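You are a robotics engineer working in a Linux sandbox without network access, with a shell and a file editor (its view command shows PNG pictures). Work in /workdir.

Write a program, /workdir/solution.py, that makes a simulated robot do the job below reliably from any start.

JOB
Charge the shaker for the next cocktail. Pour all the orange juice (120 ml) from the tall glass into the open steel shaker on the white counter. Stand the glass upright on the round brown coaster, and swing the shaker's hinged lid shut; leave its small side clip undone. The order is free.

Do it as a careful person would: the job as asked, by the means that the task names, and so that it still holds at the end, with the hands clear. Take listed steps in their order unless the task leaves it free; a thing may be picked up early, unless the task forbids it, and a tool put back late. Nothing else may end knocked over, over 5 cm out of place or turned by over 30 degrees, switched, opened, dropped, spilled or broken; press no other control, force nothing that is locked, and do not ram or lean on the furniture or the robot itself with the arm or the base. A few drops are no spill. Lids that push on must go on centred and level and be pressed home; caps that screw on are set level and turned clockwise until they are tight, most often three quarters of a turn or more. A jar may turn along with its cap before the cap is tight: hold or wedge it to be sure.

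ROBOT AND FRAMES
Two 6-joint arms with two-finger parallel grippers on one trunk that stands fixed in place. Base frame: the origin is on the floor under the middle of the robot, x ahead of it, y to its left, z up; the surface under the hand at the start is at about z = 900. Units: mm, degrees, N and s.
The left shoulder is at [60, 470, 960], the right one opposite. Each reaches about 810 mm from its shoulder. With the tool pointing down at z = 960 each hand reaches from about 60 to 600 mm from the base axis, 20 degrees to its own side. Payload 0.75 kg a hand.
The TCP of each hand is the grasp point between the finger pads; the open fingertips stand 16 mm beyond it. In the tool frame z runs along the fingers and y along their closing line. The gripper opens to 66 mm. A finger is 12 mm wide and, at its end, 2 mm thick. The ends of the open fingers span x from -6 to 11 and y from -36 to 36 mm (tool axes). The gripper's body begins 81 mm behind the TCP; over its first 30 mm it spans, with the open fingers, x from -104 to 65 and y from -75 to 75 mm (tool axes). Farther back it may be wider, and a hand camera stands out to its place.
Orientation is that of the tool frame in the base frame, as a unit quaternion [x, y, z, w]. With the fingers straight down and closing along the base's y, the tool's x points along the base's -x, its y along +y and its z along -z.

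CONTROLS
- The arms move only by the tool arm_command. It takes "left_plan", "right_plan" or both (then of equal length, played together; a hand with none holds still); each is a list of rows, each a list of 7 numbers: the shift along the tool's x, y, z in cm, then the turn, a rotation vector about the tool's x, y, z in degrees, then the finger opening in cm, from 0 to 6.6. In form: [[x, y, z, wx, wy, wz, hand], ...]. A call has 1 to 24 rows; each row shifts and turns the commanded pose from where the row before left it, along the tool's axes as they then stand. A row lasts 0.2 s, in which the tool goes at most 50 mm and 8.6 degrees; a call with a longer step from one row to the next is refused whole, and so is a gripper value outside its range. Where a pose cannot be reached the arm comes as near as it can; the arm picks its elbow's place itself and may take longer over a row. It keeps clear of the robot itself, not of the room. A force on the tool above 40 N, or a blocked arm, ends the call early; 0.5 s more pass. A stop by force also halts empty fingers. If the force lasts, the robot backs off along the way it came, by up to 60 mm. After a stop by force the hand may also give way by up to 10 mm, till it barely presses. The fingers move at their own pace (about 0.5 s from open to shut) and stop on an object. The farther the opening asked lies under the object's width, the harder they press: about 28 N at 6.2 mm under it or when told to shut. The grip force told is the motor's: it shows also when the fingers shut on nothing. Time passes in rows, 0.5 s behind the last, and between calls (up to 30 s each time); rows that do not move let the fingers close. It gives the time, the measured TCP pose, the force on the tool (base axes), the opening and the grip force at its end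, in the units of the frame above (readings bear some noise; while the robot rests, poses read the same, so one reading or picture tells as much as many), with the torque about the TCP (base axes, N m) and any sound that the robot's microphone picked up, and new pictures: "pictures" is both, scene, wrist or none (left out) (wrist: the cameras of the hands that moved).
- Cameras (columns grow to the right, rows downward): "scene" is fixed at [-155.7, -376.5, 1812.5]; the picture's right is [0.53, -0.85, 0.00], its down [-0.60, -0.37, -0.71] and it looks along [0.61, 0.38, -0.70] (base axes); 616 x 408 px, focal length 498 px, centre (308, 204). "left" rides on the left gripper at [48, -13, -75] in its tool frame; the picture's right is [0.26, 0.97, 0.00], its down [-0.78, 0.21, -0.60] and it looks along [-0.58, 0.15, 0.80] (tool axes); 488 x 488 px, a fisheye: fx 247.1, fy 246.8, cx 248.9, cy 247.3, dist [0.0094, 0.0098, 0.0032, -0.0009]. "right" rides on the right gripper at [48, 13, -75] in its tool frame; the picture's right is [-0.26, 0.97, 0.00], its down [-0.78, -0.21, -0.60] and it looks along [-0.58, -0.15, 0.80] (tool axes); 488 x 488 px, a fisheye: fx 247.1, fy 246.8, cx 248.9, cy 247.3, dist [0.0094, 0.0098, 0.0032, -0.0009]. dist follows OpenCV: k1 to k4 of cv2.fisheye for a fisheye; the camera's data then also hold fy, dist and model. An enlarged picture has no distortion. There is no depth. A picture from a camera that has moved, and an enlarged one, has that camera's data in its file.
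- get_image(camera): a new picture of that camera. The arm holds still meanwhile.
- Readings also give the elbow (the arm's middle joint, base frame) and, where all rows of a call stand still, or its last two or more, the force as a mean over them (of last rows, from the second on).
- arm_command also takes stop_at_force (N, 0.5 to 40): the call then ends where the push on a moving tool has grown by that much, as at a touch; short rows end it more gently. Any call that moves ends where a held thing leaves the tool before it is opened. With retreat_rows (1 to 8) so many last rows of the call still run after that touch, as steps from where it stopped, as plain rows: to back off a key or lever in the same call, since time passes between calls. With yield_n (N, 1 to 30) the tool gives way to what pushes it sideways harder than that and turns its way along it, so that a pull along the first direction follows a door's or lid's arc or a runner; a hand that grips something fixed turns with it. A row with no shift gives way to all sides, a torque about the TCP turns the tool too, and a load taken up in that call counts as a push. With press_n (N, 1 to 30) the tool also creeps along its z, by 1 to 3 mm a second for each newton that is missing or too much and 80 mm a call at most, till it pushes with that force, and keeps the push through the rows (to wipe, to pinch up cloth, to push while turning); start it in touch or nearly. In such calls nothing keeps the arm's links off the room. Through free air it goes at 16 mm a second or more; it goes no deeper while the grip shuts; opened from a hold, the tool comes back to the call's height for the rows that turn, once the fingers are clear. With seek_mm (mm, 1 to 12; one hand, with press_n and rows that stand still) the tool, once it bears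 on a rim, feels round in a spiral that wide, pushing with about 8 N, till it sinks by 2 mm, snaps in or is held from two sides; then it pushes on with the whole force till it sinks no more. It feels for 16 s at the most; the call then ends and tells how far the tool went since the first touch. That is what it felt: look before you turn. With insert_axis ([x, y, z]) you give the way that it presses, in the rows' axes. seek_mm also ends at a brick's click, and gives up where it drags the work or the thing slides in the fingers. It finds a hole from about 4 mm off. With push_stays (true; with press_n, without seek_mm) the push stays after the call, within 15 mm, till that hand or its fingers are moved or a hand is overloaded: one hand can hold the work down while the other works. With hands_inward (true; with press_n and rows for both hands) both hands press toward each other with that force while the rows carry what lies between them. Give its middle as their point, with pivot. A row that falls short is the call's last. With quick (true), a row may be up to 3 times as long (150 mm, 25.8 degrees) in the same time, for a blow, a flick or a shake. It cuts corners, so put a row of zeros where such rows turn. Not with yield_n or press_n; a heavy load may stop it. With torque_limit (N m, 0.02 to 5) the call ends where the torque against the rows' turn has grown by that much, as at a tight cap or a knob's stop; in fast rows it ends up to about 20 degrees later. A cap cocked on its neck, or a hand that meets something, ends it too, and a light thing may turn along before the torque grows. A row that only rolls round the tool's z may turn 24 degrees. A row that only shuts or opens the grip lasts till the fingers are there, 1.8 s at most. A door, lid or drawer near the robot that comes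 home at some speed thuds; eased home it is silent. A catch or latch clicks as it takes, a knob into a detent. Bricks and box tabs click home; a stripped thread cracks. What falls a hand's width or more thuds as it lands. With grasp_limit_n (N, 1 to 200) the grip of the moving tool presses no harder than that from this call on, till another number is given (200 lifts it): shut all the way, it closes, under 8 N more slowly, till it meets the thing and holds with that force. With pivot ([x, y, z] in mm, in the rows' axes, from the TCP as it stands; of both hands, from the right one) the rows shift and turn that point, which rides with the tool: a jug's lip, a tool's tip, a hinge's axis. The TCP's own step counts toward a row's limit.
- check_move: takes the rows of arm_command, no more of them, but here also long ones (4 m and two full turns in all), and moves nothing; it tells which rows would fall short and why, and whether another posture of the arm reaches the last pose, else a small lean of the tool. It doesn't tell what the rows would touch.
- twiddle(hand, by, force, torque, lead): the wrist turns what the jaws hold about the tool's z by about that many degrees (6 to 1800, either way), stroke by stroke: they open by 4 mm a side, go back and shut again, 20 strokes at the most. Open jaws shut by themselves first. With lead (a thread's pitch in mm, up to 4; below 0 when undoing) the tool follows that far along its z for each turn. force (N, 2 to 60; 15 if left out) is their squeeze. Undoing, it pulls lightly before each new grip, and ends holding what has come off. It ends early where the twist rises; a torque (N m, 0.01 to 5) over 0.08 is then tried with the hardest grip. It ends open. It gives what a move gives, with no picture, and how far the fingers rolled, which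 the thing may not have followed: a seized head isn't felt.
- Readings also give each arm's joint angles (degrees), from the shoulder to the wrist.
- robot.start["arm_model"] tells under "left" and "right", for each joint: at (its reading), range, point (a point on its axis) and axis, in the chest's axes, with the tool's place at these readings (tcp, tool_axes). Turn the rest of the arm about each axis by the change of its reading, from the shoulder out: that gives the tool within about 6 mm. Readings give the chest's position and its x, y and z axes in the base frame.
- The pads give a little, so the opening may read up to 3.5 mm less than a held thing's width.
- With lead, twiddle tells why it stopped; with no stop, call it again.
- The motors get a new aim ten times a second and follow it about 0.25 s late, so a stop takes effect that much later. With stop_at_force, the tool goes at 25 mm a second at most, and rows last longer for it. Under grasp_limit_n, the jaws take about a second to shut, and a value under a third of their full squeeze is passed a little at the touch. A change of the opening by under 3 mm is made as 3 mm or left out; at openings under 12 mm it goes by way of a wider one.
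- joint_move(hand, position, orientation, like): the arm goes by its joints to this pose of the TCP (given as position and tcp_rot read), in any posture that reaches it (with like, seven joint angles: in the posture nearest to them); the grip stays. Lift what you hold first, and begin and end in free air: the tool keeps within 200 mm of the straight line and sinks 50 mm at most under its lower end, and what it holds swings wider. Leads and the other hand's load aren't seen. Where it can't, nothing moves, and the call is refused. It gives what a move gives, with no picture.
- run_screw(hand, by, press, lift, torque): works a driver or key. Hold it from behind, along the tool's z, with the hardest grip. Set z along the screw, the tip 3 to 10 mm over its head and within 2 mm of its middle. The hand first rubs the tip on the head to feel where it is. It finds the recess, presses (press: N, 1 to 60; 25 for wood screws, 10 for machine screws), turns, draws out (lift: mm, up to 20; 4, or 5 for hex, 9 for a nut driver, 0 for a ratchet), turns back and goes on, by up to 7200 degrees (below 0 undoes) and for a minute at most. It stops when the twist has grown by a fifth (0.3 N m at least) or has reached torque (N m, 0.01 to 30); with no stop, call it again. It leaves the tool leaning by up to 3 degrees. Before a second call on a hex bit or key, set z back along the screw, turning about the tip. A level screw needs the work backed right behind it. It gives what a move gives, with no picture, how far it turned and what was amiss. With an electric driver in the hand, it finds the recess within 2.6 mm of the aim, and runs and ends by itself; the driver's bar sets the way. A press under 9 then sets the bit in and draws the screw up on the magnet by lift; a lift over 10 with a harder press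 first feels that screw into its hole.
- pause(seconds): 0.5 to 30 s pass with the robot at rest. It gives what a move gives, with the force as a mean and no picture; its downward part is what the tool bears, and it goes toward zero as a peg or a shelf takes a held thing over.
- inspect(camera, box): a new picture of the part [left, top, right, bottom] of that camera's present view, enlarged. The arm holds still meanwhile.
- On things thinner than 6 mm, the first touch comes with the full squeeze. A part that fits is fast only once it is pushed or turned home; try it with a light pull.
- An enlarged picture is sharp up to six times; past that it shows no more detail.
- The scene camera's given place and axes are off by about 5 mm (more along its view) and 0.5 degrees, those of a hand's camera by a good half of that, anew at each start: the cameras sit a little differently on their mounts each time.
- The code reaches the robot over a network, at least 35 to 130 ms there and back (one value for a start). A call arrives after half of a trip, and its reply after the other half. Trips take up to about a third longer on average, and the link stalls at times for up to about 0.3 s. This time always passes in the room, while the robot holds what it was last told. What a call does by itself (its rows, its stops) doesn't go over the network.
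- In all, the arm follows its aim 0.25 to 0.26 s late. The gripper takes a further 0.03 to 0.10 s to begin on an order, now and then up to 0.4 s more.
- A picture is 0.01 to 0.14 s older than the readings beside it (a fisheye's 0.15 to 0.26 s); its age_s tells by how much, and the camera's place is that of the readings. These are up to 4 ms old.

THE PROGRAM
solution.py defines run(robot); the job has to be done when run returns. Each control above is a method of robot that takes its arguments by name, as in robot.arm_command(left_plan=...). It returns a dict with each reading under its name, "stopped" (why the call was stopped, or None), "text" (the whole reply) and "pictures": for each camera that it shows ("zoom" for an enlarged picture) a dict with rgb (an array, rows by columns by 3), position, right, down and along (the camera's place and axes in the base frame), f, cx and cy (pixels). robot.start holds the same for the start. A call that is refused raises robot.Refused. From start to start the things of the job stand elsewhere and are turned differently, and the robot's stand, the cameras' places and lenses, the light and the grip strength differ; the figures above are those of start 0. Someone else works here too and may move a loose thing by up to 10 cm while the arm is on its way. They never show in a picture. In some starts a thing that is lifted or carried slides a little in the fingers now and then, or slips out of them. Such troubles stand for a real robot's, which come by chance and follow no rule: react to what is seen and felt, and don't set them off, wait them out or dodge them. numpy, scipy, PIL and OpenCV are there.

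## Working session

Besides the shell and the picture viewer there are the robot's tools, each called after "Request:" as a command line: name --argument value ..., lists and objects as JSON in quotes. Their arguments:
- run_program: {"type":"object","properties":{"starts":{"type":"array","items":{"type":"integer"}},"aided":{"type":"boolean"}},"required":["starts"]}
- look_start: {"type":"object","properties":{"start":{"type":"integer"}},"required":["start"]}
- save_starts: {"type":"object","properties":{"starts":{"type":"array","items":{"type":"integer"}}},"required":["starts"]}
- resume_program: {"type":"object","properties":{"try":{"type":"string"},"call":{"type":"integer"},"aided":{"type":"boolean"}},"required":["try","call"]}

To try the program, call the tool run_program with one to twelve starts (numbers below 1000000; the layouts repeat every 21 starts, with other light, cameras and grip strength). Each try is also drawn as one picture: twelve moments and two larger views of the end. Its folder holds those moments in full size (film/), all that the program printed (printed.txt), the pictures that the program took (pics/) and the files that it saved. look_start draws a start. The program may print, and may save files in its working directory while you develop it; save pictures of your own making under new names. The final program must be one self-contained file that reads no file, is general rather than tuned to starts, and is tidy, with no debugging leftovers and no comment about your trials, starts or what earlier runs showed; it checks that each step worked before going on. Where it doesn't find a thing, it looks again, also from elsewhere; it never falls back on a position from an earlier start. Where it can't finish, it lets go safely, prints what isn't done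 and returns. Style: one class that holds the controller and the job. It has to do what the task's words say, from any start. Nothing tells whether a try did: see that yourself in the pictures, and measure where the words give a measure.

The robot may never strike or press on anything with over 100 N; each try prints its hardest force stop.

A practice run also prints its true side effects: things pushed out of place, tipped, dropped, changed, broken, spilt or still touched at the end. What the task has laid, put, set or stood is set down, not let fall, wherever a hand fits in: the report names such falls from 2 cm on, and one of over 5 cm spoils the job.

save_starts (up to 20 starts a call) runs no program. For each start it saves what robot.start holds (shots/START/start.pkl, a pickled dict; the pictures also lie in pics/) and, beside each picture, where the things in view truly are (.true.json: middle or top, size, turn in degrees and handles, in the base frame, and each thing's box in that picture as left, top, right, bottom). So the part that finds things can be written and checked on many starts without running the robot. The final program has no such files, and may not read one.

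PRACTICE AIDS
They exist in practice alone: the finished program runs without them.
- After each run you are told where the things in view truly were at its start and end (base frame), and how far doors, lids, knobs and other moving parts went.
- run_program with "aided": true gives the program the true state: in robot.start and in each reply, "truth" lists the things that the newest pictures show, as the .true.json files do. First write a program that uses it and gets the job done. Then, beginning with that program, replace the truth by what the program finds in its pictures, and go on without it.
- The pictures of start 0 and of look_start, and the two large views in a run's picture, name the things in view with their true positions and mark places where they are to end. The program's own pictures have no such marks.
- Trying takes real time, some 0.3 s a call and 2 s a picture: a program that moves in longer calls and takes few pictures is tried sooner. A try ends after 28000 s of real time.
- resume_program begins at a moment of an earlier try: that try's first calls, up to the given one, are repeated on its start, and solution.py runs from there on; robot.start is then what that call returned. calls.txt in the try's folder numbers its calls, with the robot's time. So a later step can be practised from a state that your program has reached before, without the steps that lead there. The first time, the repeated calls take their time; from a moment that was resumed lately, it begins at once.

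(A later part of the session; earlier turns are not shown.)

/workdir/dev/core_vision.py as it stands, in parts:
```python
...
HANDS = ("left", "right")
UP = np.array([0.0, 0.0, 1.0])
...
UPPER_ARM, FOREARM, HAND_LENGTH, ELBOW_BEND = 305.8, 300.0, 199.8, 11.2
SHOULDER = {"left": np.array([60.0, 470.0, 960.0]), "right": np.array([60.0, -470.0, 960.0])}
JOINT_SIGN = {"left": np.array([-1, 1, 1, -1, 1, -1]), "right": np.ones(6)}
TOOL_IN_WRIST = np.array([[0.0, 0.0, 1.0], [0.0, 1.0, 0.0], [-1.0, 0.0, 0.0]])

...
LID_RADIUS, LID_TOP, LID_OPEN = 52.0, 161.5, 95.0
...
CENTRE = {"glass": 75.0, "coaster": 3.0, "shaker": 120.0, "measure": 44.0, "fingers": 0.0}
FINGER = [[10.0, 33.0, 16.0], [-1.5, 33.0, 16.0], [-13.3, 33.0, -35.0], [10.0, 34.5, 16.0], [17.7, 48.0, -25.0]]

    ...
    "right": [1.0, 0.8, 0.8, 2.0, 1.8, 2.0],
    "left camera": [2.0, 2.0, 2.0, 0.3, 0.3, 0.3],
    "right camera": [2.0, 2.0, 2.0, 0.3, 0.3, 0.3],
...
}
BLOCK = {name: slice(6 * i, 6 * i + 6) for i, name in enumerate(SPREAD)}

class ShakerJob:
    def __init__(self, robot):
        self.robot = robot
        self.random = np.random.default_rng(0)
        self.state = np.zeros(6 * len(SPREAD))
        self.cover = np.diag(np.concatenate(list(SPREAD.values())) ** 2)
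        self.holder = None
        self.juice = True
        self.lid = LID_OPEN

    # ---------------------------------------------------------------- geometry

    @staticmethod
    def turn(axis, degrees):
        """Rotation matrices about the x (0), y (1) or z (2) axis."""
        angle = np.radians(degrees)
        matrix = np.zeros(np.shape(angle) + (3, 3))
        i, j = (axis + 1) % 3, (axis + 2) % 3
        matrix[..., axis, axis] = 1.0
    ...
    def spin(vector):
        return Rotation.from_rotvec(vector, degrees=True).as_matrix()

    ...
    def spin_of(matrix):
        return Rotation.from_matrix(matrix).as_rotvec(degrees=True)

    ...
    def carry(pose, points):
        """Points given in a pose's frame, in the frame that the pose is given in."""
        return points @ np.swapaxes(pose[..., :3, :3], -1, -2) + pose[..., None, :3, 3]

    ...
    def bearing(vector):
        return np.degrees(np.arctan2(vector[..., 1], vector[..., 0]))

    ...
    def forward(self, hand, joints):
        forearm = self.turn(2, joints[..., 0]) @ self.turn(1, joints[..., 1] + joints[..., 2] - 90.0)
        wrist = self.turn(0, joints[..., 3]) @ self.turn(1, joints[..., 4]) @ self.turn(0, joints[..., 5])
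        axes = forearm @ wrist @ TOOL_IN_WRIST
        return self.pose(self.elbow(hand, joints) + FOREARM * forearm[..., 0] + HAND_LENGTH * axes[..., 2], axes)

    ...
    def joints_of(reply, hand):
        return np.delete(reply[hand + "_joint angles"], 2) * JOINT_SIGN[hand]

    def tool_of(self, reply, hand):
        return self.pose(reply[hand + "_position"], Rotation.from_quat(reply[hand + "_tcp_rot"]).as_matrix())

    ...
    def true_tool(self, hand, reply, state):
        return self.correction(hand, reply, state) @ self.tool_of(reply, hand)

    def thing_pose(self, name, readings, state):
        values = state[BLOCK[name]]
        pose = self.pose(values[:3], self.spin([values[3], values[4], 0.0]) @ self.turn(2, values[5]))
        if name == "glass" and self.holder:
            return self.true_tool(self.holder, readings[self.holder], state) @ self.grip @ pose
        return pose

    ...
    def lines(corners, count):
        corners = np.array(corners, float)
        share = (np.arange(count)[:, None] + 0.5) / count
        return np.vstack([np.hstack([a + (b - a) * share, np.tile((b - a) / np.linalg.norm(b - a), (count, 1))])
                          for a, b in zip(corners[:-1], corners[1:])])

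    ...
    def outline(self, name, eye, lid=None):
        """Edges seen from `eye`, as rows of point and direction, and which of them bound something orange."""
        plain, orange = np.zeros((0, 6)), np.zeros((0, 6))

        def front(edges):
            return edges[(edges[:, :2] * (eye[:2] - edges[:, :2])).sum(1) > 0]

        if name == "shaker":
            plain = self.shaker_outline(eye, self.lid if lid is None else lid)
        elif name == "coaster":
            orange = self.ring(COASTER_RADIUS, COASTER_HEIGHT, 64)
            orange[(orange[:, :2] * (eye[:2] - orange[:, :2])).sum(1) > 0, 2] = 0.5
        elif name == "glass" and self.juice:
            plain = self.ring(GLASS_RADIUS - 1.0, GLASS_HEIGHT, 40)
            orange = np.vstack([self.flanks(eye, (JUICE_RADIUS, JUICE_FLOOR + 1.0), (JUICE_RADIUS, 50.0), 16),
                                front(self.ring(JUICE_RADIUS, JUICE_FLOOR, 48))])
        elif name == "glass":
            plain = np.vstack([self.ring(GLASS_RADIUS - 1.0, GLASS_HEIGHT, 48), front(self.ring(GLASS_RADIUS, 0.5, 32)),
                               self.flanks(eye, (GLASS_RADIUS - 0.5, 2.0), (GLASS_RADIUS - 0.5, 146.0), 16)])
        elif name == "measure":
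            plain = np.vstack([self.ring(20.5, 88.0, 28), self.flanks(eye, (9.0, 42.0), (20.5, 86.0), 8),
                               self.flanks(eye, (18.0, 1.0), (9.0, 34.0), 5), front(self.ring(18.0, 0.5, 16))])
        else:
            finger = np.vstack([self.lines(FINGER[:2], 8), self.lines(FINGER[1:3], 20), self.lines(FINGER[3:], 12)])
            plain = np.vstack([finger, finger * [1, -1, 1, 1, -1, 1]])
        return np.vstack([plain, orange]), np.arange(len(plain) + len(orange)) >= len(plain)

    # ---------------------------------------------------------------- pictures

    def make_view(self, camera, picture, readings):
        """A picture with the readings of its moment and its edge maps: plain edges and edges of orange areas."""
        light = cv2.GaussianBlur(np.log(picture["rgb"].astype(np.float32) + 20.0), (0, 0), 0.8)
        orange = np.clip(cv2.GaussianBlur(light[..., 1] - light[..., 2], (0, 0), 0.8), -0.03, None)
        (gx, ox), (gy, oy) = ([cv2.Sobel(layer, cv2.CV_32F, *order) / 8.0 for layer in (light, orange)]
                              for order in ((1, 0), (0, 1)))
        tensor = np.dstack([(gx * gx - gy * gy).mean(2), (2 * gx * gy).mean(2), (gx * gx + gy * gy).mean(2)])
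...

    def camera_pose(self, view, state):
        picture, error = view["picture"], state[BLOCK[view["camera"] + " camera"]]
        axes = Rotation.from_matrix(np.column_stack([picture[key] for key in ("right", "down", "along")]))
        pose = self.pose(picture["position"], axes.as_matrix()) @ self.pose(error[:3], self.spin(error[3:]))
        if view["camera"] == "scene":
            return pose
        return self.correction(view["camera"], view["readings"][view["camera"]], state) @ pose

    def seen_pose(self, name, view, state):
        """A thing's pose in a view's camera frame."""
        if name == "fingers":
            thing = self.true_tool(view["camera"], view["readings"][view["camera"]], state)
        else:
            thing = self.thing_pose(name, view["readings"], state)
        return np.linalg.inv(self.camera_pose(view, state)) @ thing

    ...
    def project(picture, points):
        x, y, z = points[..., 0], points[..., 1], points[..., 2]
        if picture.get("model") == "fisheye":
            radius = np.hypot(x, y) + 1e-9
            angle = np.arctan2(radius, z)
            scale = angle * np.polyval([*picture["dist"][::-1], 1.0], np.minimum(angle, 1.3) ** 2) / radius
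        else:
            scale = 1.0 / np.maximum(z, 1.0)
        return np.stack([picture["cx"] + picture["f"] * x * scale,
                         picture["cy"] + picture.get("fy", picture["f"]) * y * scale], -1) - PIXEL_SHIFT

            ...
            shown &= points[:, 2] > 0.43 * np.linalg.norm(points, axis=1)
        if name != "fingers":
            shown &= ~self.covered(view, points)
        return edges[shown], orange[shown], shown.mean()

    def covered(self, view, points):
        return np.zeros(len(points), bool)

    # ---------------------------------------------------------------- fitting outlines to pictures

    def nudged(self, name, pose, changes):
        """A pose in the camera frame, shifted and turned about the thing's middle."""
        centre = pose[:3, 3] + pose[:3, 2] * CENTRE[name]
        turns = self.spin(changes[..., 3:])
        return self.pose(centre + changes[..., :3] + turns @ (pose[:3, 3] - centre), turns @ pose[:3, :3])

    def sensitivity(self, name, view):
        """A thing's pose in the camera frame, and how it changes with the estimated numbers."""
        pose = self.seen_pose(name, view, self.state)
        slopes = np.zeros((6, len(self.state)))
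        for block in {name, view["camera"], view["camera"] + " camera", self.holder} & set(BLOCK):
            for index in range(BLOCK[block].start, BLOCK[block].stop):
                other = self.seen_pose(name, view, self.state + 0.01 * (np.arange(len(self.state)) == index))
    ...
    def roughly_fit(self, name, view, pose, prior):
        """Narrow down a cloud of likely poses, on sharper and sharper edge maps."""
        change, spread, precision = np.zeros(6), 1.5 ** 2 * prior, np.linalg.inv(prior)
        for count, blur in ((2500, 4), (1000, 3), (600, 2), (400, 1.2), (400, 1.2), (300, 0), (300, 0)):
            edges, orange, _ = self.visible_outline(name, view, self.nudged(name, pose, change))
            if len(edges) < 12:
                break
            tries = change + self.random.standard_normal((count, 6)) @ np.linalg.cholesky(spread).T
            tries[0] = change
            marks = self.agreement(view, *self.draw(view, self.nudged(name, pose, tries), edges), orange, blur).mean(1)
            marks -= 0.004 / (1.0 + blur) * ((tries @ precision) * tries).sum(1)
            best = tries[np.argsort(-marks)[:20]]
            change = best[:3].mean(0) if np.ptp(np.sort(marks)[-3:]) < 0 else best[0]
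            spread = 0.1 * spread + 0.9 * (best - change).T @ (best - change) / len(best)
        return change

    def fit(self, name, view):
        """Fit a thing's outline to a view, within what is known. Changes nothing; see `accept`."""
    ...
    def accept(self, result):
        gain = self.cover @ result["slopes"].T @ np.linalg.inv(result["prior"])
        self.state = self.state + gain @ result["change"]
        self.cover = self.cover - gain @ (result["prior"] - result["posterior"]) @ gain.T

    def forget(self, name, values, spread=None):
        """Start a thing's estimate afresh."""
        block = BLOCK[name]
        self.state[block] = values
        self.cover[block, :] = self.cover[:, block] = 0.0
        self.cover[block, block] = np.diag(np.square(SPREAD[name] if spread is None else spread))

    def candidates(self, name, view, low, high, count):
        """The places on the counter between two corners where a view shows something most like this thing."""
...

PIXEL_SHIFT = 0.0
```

```bash
cd /workdir
python3 - <<'E'
s=open('dev/core_vision.py').read()
s=s.replace("FINGER = [[10.0, 33.0, 16.0], [-1.5, 33.0, 16.0], [-13.3, 33.0, -35.0], [10.0, 34.5, 16.0], [17.7, 48.0, -25.0]]",
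"""FINGER = [[9.0, 33.0, 16.0], [-1.0, 33.0, 16.0], [-18.2, 37.5, -35.0], [8.2, 36.0, 16.0], [17.5, 50.4, -25.0],
          [-22.0, 39.0, -50.0], [22.0, 39.0, -55.0], [22.0, 75.0, -55.0], [-22.0, 75.0, -55.0]]""")
s=s.replace("self.lines(FINGER[3:], 12)","self.lines(FINGER[3:5], 12)")
s=s.replace("[2.0, 2.0, 2.0, 0.3, 0.3, 0.3]","[1.6, 1.6, 3.5, 0.3, 0.3, 0.3]").replace(" - PIXEL_SHIFT","").replace("\nPIXEL_SHIFT = 0.0\n","")
s=s.replace("            change = best[:3].mean(0) if np.ptp(np.sort(marks)[-3:]) < 0 else best[0]\n","            change = best[0]\n")
a=s.index("    def camera_pose("); b=s.index("    def seen_pose(")
s=s[:a]+'''    def given_pose(self, picture):
        axes = Rotation.from_matrix(np.column_stack([picture[key] for key in ("right", "down", "along")]))
        return self.pose(picture["position"], axes.as_matrix())

    def camera_pose(self, view, state):
        camera, error = view["camera"], state[BLOCK[view["camera"] + " camera"]]
        pose = self.mount[camera] @ self.pose(error[:3], self.spin(error[3:]))
        return pose if camera == "scene" else self.true_tool(camera, view["readings"][camera], state) @ pose

'''+s[b:]
s=s.replace('''        self.lid = LID_OPEN
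''','''        self.lid = LID_OPEN
        start = robot.start
        self.readings = {hand: start for hand in HANDS}
        self.command = {hand: self.tool_of(start, hand) for hand in HANDS}
        self.opening = {hand: OPEN for hand in HANDS}
        self.lag = {hand: np.zeros(3) for hand in HANDS}
        self.mount = {camera: self.given_pose(start["pictures"][camera]) for camera in ("scene",) + HANDS}
        for hand in HANDS:
            self.mount[hand] = np.linalg.inv(self.command[hand]) @ self.mount[hand]
''')
s=s.replace("TOOL_IN_WRIST =","""JOINT_LOW = np.array([-170.0, -100.0, 24.0, -165.0, -100.0, -168.0])
JOINT_HIGH = np.array([170.0, 66.0, 168.0, 165.0, 121.0, 168.0])
OPEN, GRIP, SHUT = 6.6, 5.0, 0.0
TOOL_IN_WRIST =""",1)
a=s.index("    def covered("); b=s.index("    # ---------------------------------------------------------------- fitting")
s=s[:a]+'''    def covered(self, view, points):
        """Which points (camera frame) the robot's own body hides."""
        camera = view["camera"]
        if camera == "scene":
            return np.zeros(len(points), bool)
        if "fingers" not in view:
            view["fingers"] = np.zeros(view["orange"].shape, np.uint8)
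            pose = self.seen_pose("fingers", view, self.state)
            finger = np.array(FINGER) + [0.0, view["readings"][camera][camera + "_width"] / 2.0 - 33.0, 0.0]
            for side in (1, -1):
                pixels = self.project(view["picture"], self.carry(pose, finger * [1, side, 1]))
                cv2.fillConvexPoly(view["fingers"], cv2.convexHull(pixels.astype(np.int32)), 1)
            view["fingers"] = cv2.dilate(view["fingers"], np.ones((9, 9), np.uint8))
        pixels = np.clip(self.project(view["picture"], points), 0, np.array(view["orange"].shape[::-1]) - 1)
        return view["fingers"][pixels[:, 1].astype(int), pixels[:, 0].astype(int)] > 0

'''+s[b:]
open('dev/core_vision.py','w').write(s)
E
cat > dev/core_motion.py <<'E'

    # ---------------------------------------------------------------- moving the arms

    def inverse(self, hand, poses, flip):
        """Joints for tool poses, with the wrist bent down (flip 1) or up (-1); NaN where out of reach."""
        wrist = poses[..., :3, 3] - HAND_LENGTH * poses[..., :3, 2] - SHOULDER[hand]
        cosine = ((wrist ** 2).sum(-1) - UPPER_ARM ** 2 - FOREARM ** 2) / (2 * UPPER_ARM * FOREARM)
        bend = np.where(np.abs(cosine) <= 1.0, np.arccos(np.clip(cosine, -1.0, 1.0)), np.nan)
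        lean = np.arctan2(np.hypot(wrist[..., 0], wrist[..., 1]), wrist[..., 2])
        lean = lean - np.arctan2(FOREARM * np.sin(bend), UPPER_ARM + FOREARM * np.cos(bend))
        forearm = self.turn(2, self.bearing(wrist)) @ self.turn(1, np.degrees(lean + bend) - 90.0)
        rest = np.swapaxes(forearm, -1, -2) @ poses[..., :3, :3] @ TOOL_IN_WRIST.T
        angles = [np.radians(self.bearing(wrist)), lean, bend,
                  np.arctan2(flip * rest[..., 1, 0], -flip * rest[..., 2, 0]),
                  flip * np.arccos(np.clip(rest[..., 0, 0], -1.0, 1.0)),
                  np.arctan2(flip * rest[..., 0, 1], flip * rest[..., 0, 2])]
        return np.degrees(np.stack(angles, -1)) + [0.0, -ELBOW_BEND, ELBOW_BEND, 0.0, 0.0, 0.0]

    def facing(self, bearing, pitch, roll=0.0):
        """Tool axes for fingers that point along a bearing, pitched down and rolled by so much."""
        return self.turn(2, bearing) @ self.turn(1, pitch) @ self.turn(0, roll) @ TOOL_IN_WRIST

    def joints(self, hand):
        return self.joints_of(self.readings[hand], hand) + self.state[BLOCK[hand]]

    def tool(self, hand):
        return self.true_tool(hand, self.readings[hand], self.state)

    def place_of(self, name):
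        return self.thing_pose(name, self.readings, self.state)

    def note(self, reply):
        """Take in a reply's readings. The further an arm has moved, the less its known error can be trusted."""
        for hand in HANDS:
            if hand + "_position" in reply:
                travel = np.abs(self.joints_of(reply, hand) - self.joints_of(self.readings[hand], hand)).max()
                self.cover[BLOCK[hand], BLOCK[hand]] += np.diag(DRIFT) ** 2 * min(travel / 40.0, 1.0)
                self.readings[hand] = reply
        return reply

    def call(self, hand, method, **arguments):
        reply = self.note(method(**arguments))
        if reply["stopped"]:
            self.command[hand], self.lag[hand] = self.tool_of(reply, hand), np.zeros(3)
        return reply

    def swing(self, hand, joints):
        """Go by the joints to these true angles."""
        read = joints - self.state[BLOCK[hand]]
        self.command[hand], self.lag[hand] = self.forward(hand, read), np.zeros(3)
        return self.call(hand, self.robot.joint_move, hand=hand, position=self.command[hand][:3, 3].tolist(),
                         orientation=Rotation.from_matrix(self.command[hand][:3, :3]).as_quat().tolist(),
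                         like=np.insert(read * JOINT_SIGN[hand], 2, 0.0).tolist()) if 0 else self._swing(hand, read)

    def _swing(self, hand, read):
        reply = self.note(self.robot.joint_move(hand=hand, position=self.command[hand][:3, 3].tolist(),
                         orientation=Rotation.from_matrix(self.command[hand][:3, :3]).as_quat().tolist(),
                         like=np.insert(read * JOINT_SIGN[hand], 2, 0.0).tolist()))
        if reply["stopped"]:
            self.command[hand] = self.tool_of(reply, hand)
        return reply

    def follow(self, hand, poses, speed=100.0, turn_speed=35.0, **options):
        """Take the tool through these true poses, easing in and out. Speeds are in mm and degrees a second."""
        flip = 1 if self.joints(hand)[4] > 0 else -1
        read = self.inverse(hand, np.array(poses).reshape(-1, 4, 4), flip) - self.state[BLOCK[hand]]
        aims = self.forward(hand, read)
        aims[:, :3, 3] += self.lag[hand]
        aims = np.concatenate([[self.command[hand]], aims])
        steps = np.linalg.inv(aims[:-1]) @ aims[1:]
        turns = self.spin_of(steps[:, :3, :3])
        times = np.maximum(np.linalg.norm(steps[:, :3, 3], axis=1) / speed, np.linalg.norm(turns, axis=1) / turn_speed)
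        times = np.concatenate([[0.0], np.cumsum(times + 1e-6)])
        count = int(np.ceil(times[-1] / 0.2)) + 1
        pace = np.minimum(np.minimum(np.arange(count), np.arange(count)[::-1]) + 1.0, 2.0)
        rows = []
        for moment in np.interp(np.cumsum(pace) / pace.sum() * times[-1], times, np.arange(len(aims))):
            index = min(int(moment), len(steps) - 1)
            aim = aims[index] @ self.pose((moment - index) * steps[index, :3, 3], self.spin((moment - index) * turns[index]))
            step = np.linalg.inv(self.command[hand]) @ aim
            rows.append([*(step[:3, 3] / 10.0), *self.spin_of(step[:3, :3]), self.opening[hand]])
            self.command[hand] = aim
        for part in np.array_split(np.array(rows), int(np.ceil(len(rows) / 24))):
            reply = self.call(hand, self.robot.arm_command, **{hand + "_plan": part.tolist()}, **options)
            if reply["stopped"]:
                break
        return reply

    def settle(self, hand, pose, tolerance=2.0, tries=3):
        """The soft joints stop short of their aim: aim further by what is missing."""
        for _ in range(tries):
            missing = pose[:3, 3] - self.tool(hand)[:3, 3]
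            if np.linalg.norm(missing) < tolerance:
                break
            self.lag[hand] = np.clip(self.lag[hand] + missing, -35.0, 35.0)
            self.follow(hand, pose)

    def hold_still(self, hand, rows=1, **options):
        return self.call(hand, self.robot.arm_command, **{hand + "_plan": [[0.0] * 6 + [self.opening[hand]]] * rows}, **options)

    def look(self, camera):
        if camera == "scene":
            reply = self.note(self.robot.get_image(camera="scene"))
        else:
            reply = self.hold_still(camera, pictures="wrist")
        return self.make_view(camera, reply["pictures"][camera], self.readings)

    def enlarge(self, centre, half):
        """An enlarged scene picture of what lies within `half` of a point, or None if that is out of view."""
        whole = self.robot.start["pictures"]["scene"]
        point = self.carry(np.linalg.inv(self.mount["scene"]), np.array([centre]))[0]
        size = np.array(whole["rgb"].shape[1::-1])
        half = min(max(whole["f"] * half / point[2], 34.0), size[1] / 2.0 - 1.0)
        pixel = self.project(whole, point)
        if (pixel < 0).any() or (pixel > size).any():
            return None
        pixel = np.clip(pixel, half, size - half)
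        reply = self.robot.inspect(camera="scene", box=[int(v) for v in (*(pixel - half), *(pixel + half))])
        return self.make_view("scene", reply["pictures"]["zoom"], self.readings)
E
python3 - <<'E'
s=open('/workdir/dev/core_motion.py').read()
s=s.replace("def call(self, hand, method, **arguments)","def call(self, hand, method, /, **arguments)")
a=s.index(" if 0 else self._swing"); b=s.index("    def follow(")
s=s[:a]+"\n\n"+s[b:]
open('/workdir/dev/core_motion.py','w').write(s)
s=open('/workdir/dev/core_vision.py').read()
s=s.replace("BLOCK = {name","DRIFT = [0.2, 0.25, 0.25, 0.4, 0.4, 0.4]\nBLOCK = {name")
open('/workdir/dev/core_vision.py','w').write(s)
E
cat > dev/test1.py <<'E'

import pickle
def run(robot):
    J=ShakerJob(robot); h="right"; LOG=[]
    NM={'glass':'tall glass','coaster':'coaster','shaker':'left steel shaker'}
    def tr(r):
        T={t['name']:t for t in r.get('truth',[])}
        return T
    def upd(n,v):
        r=J.fit(n,v); J.accept(r); LOG.append((n,v['picture'],r['pose']))
        print(' fit',n,v['camera'],'mark %.2f share %.2f sur %.1f'%(r['mark'],r['share'],r['surprise']),r['change'].round(1))
    for k in HANDS: upd('fingers',J.make_view(k,robot.start['pictures'][k],J.readings))
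    v=J.make_view('scene',robot.start['pictures']['scene'],J.readings)
    for n in NM:
        J.forget(n,J.candidates(n,v,(230,-620),(800,560),1)[0][:6])
        upd(n,J.enlarge(J.place_of(n)[:3,3]+UP*CENTRE[n],190 if n=='shaker' else 110))
    g=J.place_of('glass')[:3,3]; az=J.bearing(g-SHOULDER[h]); beta=8; R=J.facing(az,beta)
    def gp(back,up=0):
        g=J.place_of('glass')[:3,3]; return J.pose(g+UP*(80+up)-back*J.turn(2,az)[:,0],R)
    J.swing(h,J.inverse(h,gp(130,90),-1))
    for back in (130,80,42):
        J.follow(h,gp(back)); J.settle(h,gp(back),3); v=J.look(h); upd('glass',v)
        if back==130: upd('shaker',v)
        print(back,'glass in tool',(np.linalg.inv(J.tool(h))@J.place_of('glass'))[:3,3].round(1),'dq',J.state[BLOCK[h]].round(1))
        if back==130:
            for k in range(1): z=J.enlarge(J.tool(h)[:3,3]-R[:,2]*90,170); pickle.dump((z['picture'],J.readings[h],J.state),open('grip.pkl','wb'))
    for back in (42,15,-5):
        J.follow(h,gp(back),50); J.settle(h,gp(back),1.5,1); v=J.look(h); upd('glass',v)
        print(back,'glass in tool',(np.linalg.inv(J.tool(h))@J.place_of('glass'))[:3,3].round(1),tr(J.readings[h]).get('tall glass'))
    J.opening[h]=GRIP; r=J.hold_still(h,3,pictures='wrist'); print(r[h+'_width'],r[h+'_gripper_force'],tr(r).get('tall glass'))
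    J.grip=np.linalg.inv(J.tool(h))@J.place_of('glass'); J.holder=h; J.forget('glass',np.zeros(6),[2,2,3,2,2,.1])
    p=J.tool(h); p[2,3]+=60; r=J.follow(h,p); v=J.look(h); upd('glass',v); print(J.readings[h][h+'_contact_force'],J.place_of('glass')[:3].round(2),tr(J.readings[h]).get('tall glass'))
    az=J.bearing(J.place_of('shaker')[:3,3]-SHOULDER[h])-12; phi=az+80
    def pour(th):
        s=J.place_of('shaker')[:3,3]; d=J.turn(2,phi)[:,0]
        A=J.spin(np.cross(UP,d)*th); lip=s+UP*(154+np.interp(th,[0,45,65,90,120],[70,60,42,28,28]))-d*np.interp(th,[0,30,60,120],[90,50,18,12])
        G=J.grip@J.pose(J.state[BLOCK['glass']][:3],J.spin([*J.state[BLOCK['glass']][3:5],0]))
        zt=G[:3,:3].T@[0,0,1]; Rg=A@J.turn(2,az-J.bearing(zt))
        return J.pose(lip-A@(d*31+UP*150),Rg)@np.linalg.inv(G)
    print(J.inverse(h,np.array([pour(t) for t in (0,60,90,120)]),-1).round())
    r=J.swing(h,J.inverse(h,pour(0),-1)); J.settle(h,pour(0),3); v=J.look(h); upd('glass',v); upd('shaker',v)
    last=0
    for th in (40,60,70,78,86,95,105,120):
        r=J.follow(h,[pour(t) for t in np.linspace(last,th,6)[1:]],80,30 if th<65 else 8); last=th
        J.settle(h,pour(th),5,1); r=J.hold_still(h,2,pictures='both'); v=J.make_view(h,r['pictures'][h],J.readings)
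        if th in(40,60): upd('shaker',v)
        t=tr(r).get('tall glass'); print(th,r['stopped'],'err',(J.tool(h)-pour(th))[:3,3].round(),'est',J.carry(J.place_of('glass'),np.array([[0,0,75.]])).round(),t,r.get('sound'))
        if th in (78,120): J.enlarge(J.place_of('shaker')[:3,3]+UP*170,150)
    print(r['text'])
    J.follow(h,[pour(t) for t in np.linspace(120,0,13)],100,35)
    c=J.place_of('coaster')[:3,3]; az=J.bearing(c-SHOULDER[h])
    G=J.grip@J.pose(J.state[BLOCK['glass']][:3],J.spin([*J.state[BLOCK['glass']][3:5],0])); zt=G[:3,:3].T@[0,0,1]
    def pl(up): return J.pose(c+UP*(6+up),J.turn(2,az-J.bearing(zt)))@np.linalg.inv(G)
    J.juice=False
    J.swing(h,J.inverse(h,pl(70),-1)); J.follow(h,pl(25)); J.settle(h,pl(25)); upd('glass',J.look(h)); upd('glass',J.enlarge(c+UP*80,130))
    for up in (12,8,4,0,-4,-8):
        J.follow(h,pl(up),30); r=J.hold_still(h,2,pictures='wrist'); print(up,'z',(J.place_of('glass')[2,3]-906).round(1),r[h+'_contact_force'],tr(r).get('tall glass'))
    J.opening[h]=OPEN; J.hold_still(h,3); p=J.tool(h); J.lag[h]+=0; p=pl(-8); p[:3,3]-=J.turn(2,az)[:,0]*90; J.follow(h,p,50); J.look(h)
    pickle.dump(LOG,open('log.pkl','wb'))
E
cat dev/core_vision.py dev/core_motion.py dev/test1.py > solution.py
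```

```text
(no output)
```

Request:
run_program --starts '[0]' --aided true

```text
start 0: the program ran to its end; ended at 89 s after 73 calls; force stops 0; side effects: none; picture: runs/009_start0/film.png
truly, at the start (base frame, mm): tall glass middle [460.0, -163.0, 975.0], turned -169.0 degrees; left steel shaker middle [501.0, 2.0, 982.0], turned 12.0 degrees; coaster middle [452.0, -294.0, 903.0], turned -42.0 degrees; left steel shaker lid middle [489.0, 58.0, 1115.0], turned to 95.0 degrees (shut 0.0, open 105.0); spirit measure middle [450.0, 168.0, 944.0], turned -90.0 degrees
truly, at the end (base frame, mm): tall glass middle [451.0, -292.0, 981.0], turned 178.0 degrees; left steel shaker middle [500.0, 11.0, 982.0], turned 15.0 degrees; coaster middle [452.0, -294.0, 903.0], turned -42.0 degrees; left steel shaker lid middle [485.0, 65.0, 1115.0], turned to 94.8 degrees (shut 0.0, open 105.0); left steel shaker clip middle [561.0, -40.0, 1039.0], turned to 50.0 degrees (shut 0.0, open 50.0); spirit measure middle [450.0, 168.0, 944.0], turned -90.0 degrees
truly, parts that move: left steel shaker lid turns from 0 (shut) to 105 (open) degrees: 95 at the start, 94.8 to 95.1 on the way, 94.8 at the end; left steel shaker clip turns from 0 (shut) to 50 (open) degrees: 50 at the start, 50 to 50 on the way, 50 at the end
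4.0, 62.0, 150.0], 'yaw': -155.0, 'tilt': 90, 'foot_top_z': [1080.0, 1158.0]} None
105 None err [ 2. -7. -7.] est [[ 531.  -78. 1122.]] {'name': 'tall glass', 'centre': [539.0, -80.0, 1123.0], 'size': [64.0, 62.0, 150.0], 'yaw': -154.0, 'tilt': 92, 'foot_top_z': [1081.0, 1165.0]} None
120 None err [  5. -17. -17.] est [[ 527.  -74. 1126.]] {'name': 'tall glass', 'centre': [535.0, -76.0, 1127.0], 'size': [64.0, 62.0, 150.0], 'yaw': -153.0, 'tilt': 94, 'foot_top_z': [1083.0, 1172.0]} None
time: 59.3
left_position: [300.4, 468.8, 1158.2]
left_tcp_rot: [0.0, 1.0, -0.002, -0.003]
left_contact_force: [0.3, -0.7, 0.1]
left_mean force: [0.25, 0.09, -0.33]
left_torque: [0.02, 0.03, 0.0]
left_width: 65.9
left_gripper_force: 0.1
left_joint angles: [0.1, -19.3, 0.0, 90.8, 0.2, 108.8, 0.1]
left_elbow: [17.0, 470.0, 1262.9]
right_position: [526.7, -64.3, 1131.2]
right_tcp_rot: [0.614, -0.421, 0.451, -0.492]
right_contact_force: [-7.4, -12.3, -4.1]
right_mean force: [-7.55, -12.07, -3.46]
right_torque: [0.04, 0.09, 0.39]
right_width: 58.1
right_gripper_force: 23.0
right_joint angles: [52.8, 20.4, 0.0, 82.6, 84.1, -39.7, -175.2]
right_elbow: [157.1, -342.0, 1221.0]
right joints allow a turn about the tool's z of: [350.0, 0.0]
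chest position: [0.1, 0.1, 960.1]
chest axes: [[1.0, 0.0, -0.0001], [0.0, 1.0, 0.0], [0.0001, 0.0, 1.0]]
 fit glass right mark 0.59 share 0.79 sur 0.3 [ 0.  -0.1  0.  -0.1  0.   0. ]
 fit glass scene mark 0.47 share 1.00 sur 0.8 [ 1.6 -1.8 -1.3  0.1  0.3 -0.2]
12 z 27.1 [1.6, -1.1, 5.9] {'name': 'tall glass', 'centre': [455.0, -292.0, 1006.0], 'size': [64.0, 62.0, 150.0], 'yaw': 178.0, 'tilt': 2, 'foot_top_z': [930.0, 1082.0]}
8 z 22.9 [0.6, 1.6, 6.2] {'name': 'tall glass', 'centre': [454.0, -292.0, 1002.0], 'size': [64.0, 62.0, 150.0], 'yaw': 178.0, 'tilt': 2, 'foot_top_z': [926.0, 1078.0]}
4 z 19.1 [2.0, 0.3, 6.7] {'name': 'tall glass', 'centre': [454.0, -292.0, 998.0], 'size': [64.0, 62.0, 150.0], 'yaw': 178.0, 'tilt': 2, 'foot_top_z': [922.0, 1075.0]}
0 z 14.7 [2.1, -1.0, 7.1] {'name': 'tall glass', 'centre': [454.0, -292.0, 994.0], 'size': [64.0, 62.0, 150.0], 'yaw': 178.0, 'tilt': 2, 'foot_top_z': [917.0, 1070.0]}
-4 z 10.7 [1.9, 0.3, 7.3] {'name': 'tall glass', 'centre': [454.0, -292.0, 990.0], 'size': [64.0, 62.0, 150.0], 'yaw': 178.0, 'tilt': 2, 'foot_top_z': [913.0, 1066.0]}
-8 z 7.1 [1.4, -0.5, 7.4] {'name': 'tall glass', 'centre': [454.0, -292.0, 986.0], 'size': [64.0, 62.0, 150.0], 'yaw': 178.0, 'tilt': 2, 'foot_top_z': [910.0, 1063.0]}
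```

```bash
cd /workdir
sed -e "s/'name': 'tall glass', //; s/'size': \[64.0, 62.0, 150.0\], //; s/\.0\b//g" runs/009_start0/printed.txt | head -46 | cut -c1-170
```

```text
 fit fingers left mark 0.98 share 1.00 sur 1.8 [ 0.6  2.3  3.9 -0.1  0.1 -0.1]
 fit fingers right mark 0.98 share 1.00 sur 1.8 [ 2.   2.2 -1.6 -0.1  0.1  0. ]
 fit glass scene mark 0.79 share 1.00 sur 1.1 [-0.1 -0.2 -5.   0.1  0.4 -0.4]
 fit coaster scene mark 0.89 share 1.00 sur 2.1 [ 2.8  2.9  6.  -0.5 -0.2  0.2]
 fit shaker scene mark 0.72 share 1.00 sur 0.6 [-0.6 -1.7  3.8  0.   2.   1.7]
 fit glass right mark 0.82 share 1.00 sur 1.6 [22.9  2.   4.7 -0.8  3.2  0.4]
 fit shaker right mark 0.62 share 0.49 sur 0.9 [-0.6 -1.8 -0.4  0.1  0.  -0.2]
130 glass in tool [ 50.3  19.6 143.8] dq [-0.9  0.2  0.4  1.9  0.7  0.5]
 fit glass right mark 0.77 share 1.00 sur 0.6 [-0.7 -0.2  0.4 -0.1  0.1 -0.1]
80 glass in tool [64.7 -2.2 90.3] dq [-0.7  0.1  0.3  2.2  0.9  0.4]
 fit glass right mark 0.78 share 1.00 sur 0.5 [ 0.  -0.5 -0.2  0.   0.1 -0.1]
42 glass in tool [73.6 -2.6 53.8] dq [-0.7  0.   0.3  2.2  1.   0.5]
 fit glass right mark 0.77 share 1.00 sur 0.5 [ 0.  -0.2 -0.1 -0.   0.1 -0. ]
42 glass in tool [72.1 -1.5 53. ] {'centre': [460, -163, 975], 'yaw': -169, 'tilt': 0, 'foot_top_z': [900, 1050]}
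 fit glass right mark 0.72 share 1.00 sur 0.7 [-0.2 -0.1  0.1 -0.1  0.1 -0.1]
15 glass in tool [77.4 -1.2 27.7] {'centre': [460, -163, 975], 'yaw': -169, 'tilt': 0, 'foot_top_z': [900, 1050]}
 fit glass right mark 0.60 share 0.92 sur 0.6 [-0.  -0.2 -0.1 -0.1  0.1 -0.1]
-5 glass in tool [79.3 -0.7  7.3] {'centre': [460, -163, 975], 'yaw': -169, 'tilt': 0, 'foot_top_z': [900, 1050]}
58.2 22.8 {'centre': [460, -163, 975], 'yaw': -169, 'tilt': 0, 'foot_top_z': [900, 1050]}
 fit glass right mark 0.61 share 0.92 sur 1.9 [-0.2 -0.7  0.3 -2.   0.6 -0.1]
[-0.6, -0.1, -17.1] [[-9.5000e-01  3.2000e-01  2.0000e-02  4.5265e+02]
 [-3.2000e-01 -9.5000e-01  3.0000e-02 -1.6241e+02]
 [ 3.0000e-02  2.0000e-02  1.0000e+00  9.3250e+02]] {'centre': [462, -163, 1006], 'yaw': -169, 'tilt': 3, 'foot_top_z': [929, 1084]}
[[  37.   18.   99.    7.  -16.   -5.]
 [  47.   18.   89.   87.  -26. -141.]
 [  51.   20.   84.   87.  -36. -170.]
 [  55.   23.   78.   83.  -45.  163.]]
 fit glass right mark 0.65 share 0.92 sur 0.8 [-0.2 -0.1  0.1 -0.1  0.1 -0.1]
 fit shaker right mark 0.63 share 0.13 sur 0.6 [ 1.5  0.1 -0.9  0.2  0.   0.2]
 fit shaker right mark 0.47 share 0.36 sur 0.7 [-1.1 -2.   0.3  0.5 -0.4 -0.1]
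40 None err [ 2.  4. -2.] est [[ 545.  -96. 1075.]] {'centre': [553, -98, 1076], 'yaw': -167, 'tilt': 40, 'foot_top_z': [994, 1157]} None
 fit shaker right mark 0.52 share 0.45 sur 0.4 [-0.7  0.7  0.  -0.1 -0.1  0. ]
60 None err [-1. -1.  9.] est [[ 537.  -89. 1098.]] {'centre': [544, -91, 1099], 'yaw': -164, 'tilt': 59, 'foot_top_z': [1028, 1170]} None
70 None err [ 1. -0.  6.] est [[ 538.  -89. 1103.]] {'centre': [546, -91, 1104], 'yaw': -161, 'tilt': 69, 'foot_top_z': [1040, 1167]} None
78 None err [ 0. -0.  1.] est [[ 537.  -87. 1104.]] {'centre': [545, -89, 1105], 'yaw': -159, 'tilt': 77, 'foot_top_z': [1051, 1160]} None
86 None err [-0. -0.  2.] est [[ 535.  -83. 1112.]] {'centre': [543, -86, 1113], 'yaw': -157, 'tilt': 85, 'foot_top_z': [1067, 1158]} None
95 None err [ 2. -3. -0.] est [[ 534.  -81. 1119.]] {'centre': [542, -84, 1119], 'yaw': -155, 'tilt': 90, 'foot_top_z': [1080, 1158]} None
105 None err [ 2. -7. -7.] est [[ 531.  -78. 1122.]] {'centre': [539, -80, 1123], 'yaw': -154, 'tilt': 92, 'foot_top_z': [1081, 1165]} None
120 None err [  5. -17. -17.] est [[ 527.  -74. 1126.]] {'centre': [535, -76, 1127], 'yaw': -153, 'tilt': 94, 'foot_top_z': [1083, 1172]} None
time: 59.3
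left_position: [300.4, 468.8, 1158.2]
left_tcp_rot: [0, 1, -0.002, -0.003]
left_contact_force: [0.3, -0.7, 0.1]
left_mean force: [0.25, 0.09, -0.33]
left_torque: [0.02, 0.03, 0]
left_width: 65.9
```

View /workdir/runs/009_start0/film.png

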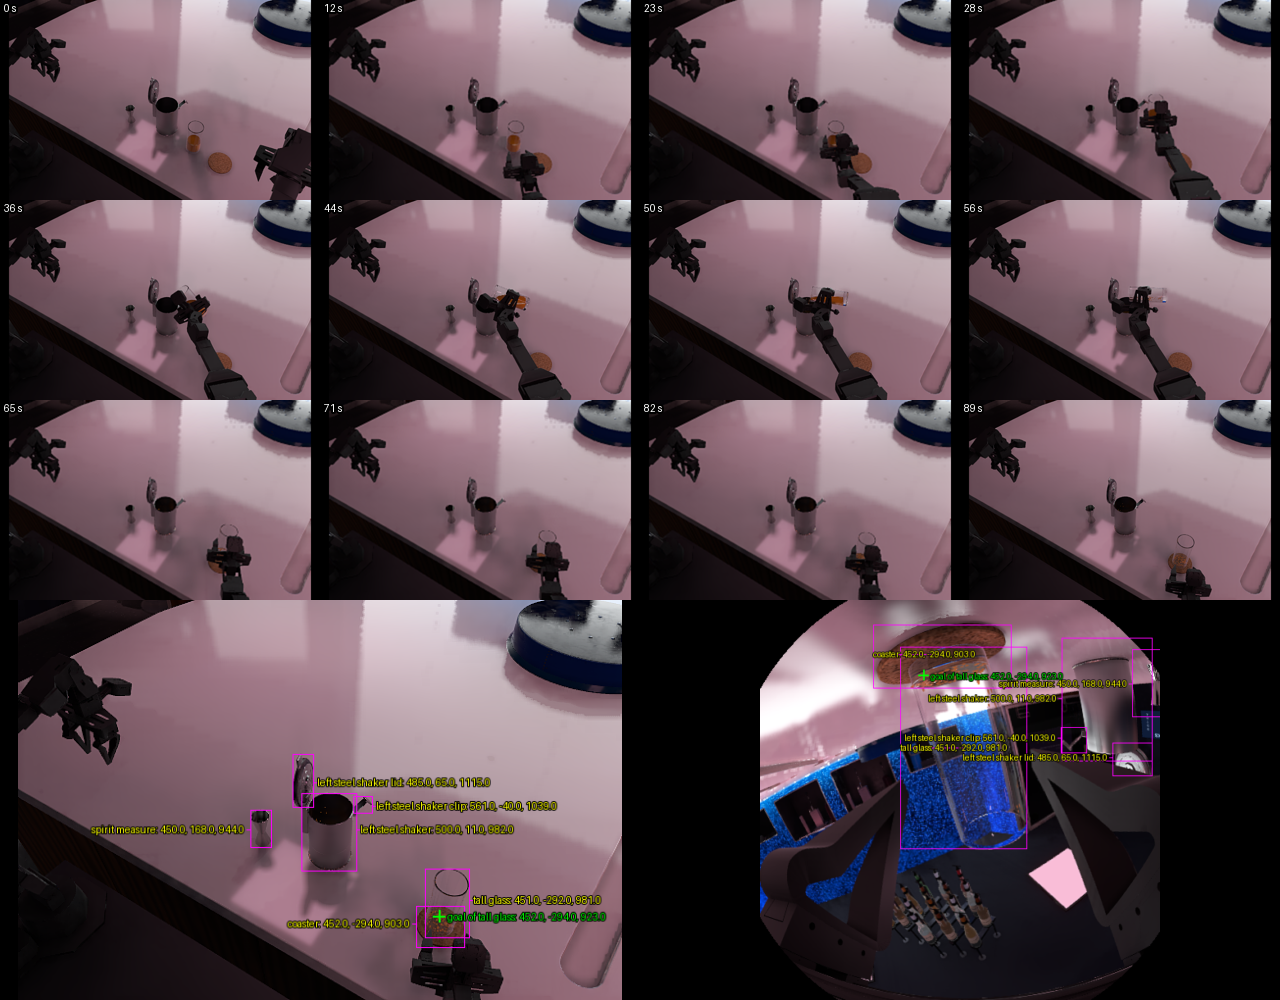

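```bash
cd /workdir; ls; ls dev runs; wc -l dev/*.py
```

```text
dev
pics
runs
shots
solution.py
start0
view
dev:
core_motion.py
core_vision.py
fitmodel.py
id_0_left.pkl
id_0_right.pkl
id_13_left.pkl
id_13_right.pkl
id_21_left.pkl
id_21_right.pkl
ident.py
ident2.py
kin.py
mean_left.pkl
mean_right.pkl
mont.py
summ.py
t_fing.py
t_search.py
test1.py
vis.py

runs:
003_start7
004_start14
004_start7
005_start0
006_start1
006_start11
006_start13
006_start17
006_start2
006_start3
006_start4
006_start5
007_start0
007_start13
007_start21
008_start0
008_start13
008_start21
009_start0
  111 dev/core_motion.py
  418 dev/core_vision.py
   75 dev/fitmodel.py
   68 dev/ident.py
   24 dev/ident2.py
   28 dev/kin.py
   18 dev/mont.py
   11 dev/summ.py
   29 dev/t_fing.py
   17 dev/t_search.py
   59 dev/test1.py
   28 dev/vis.py
  886 total
```

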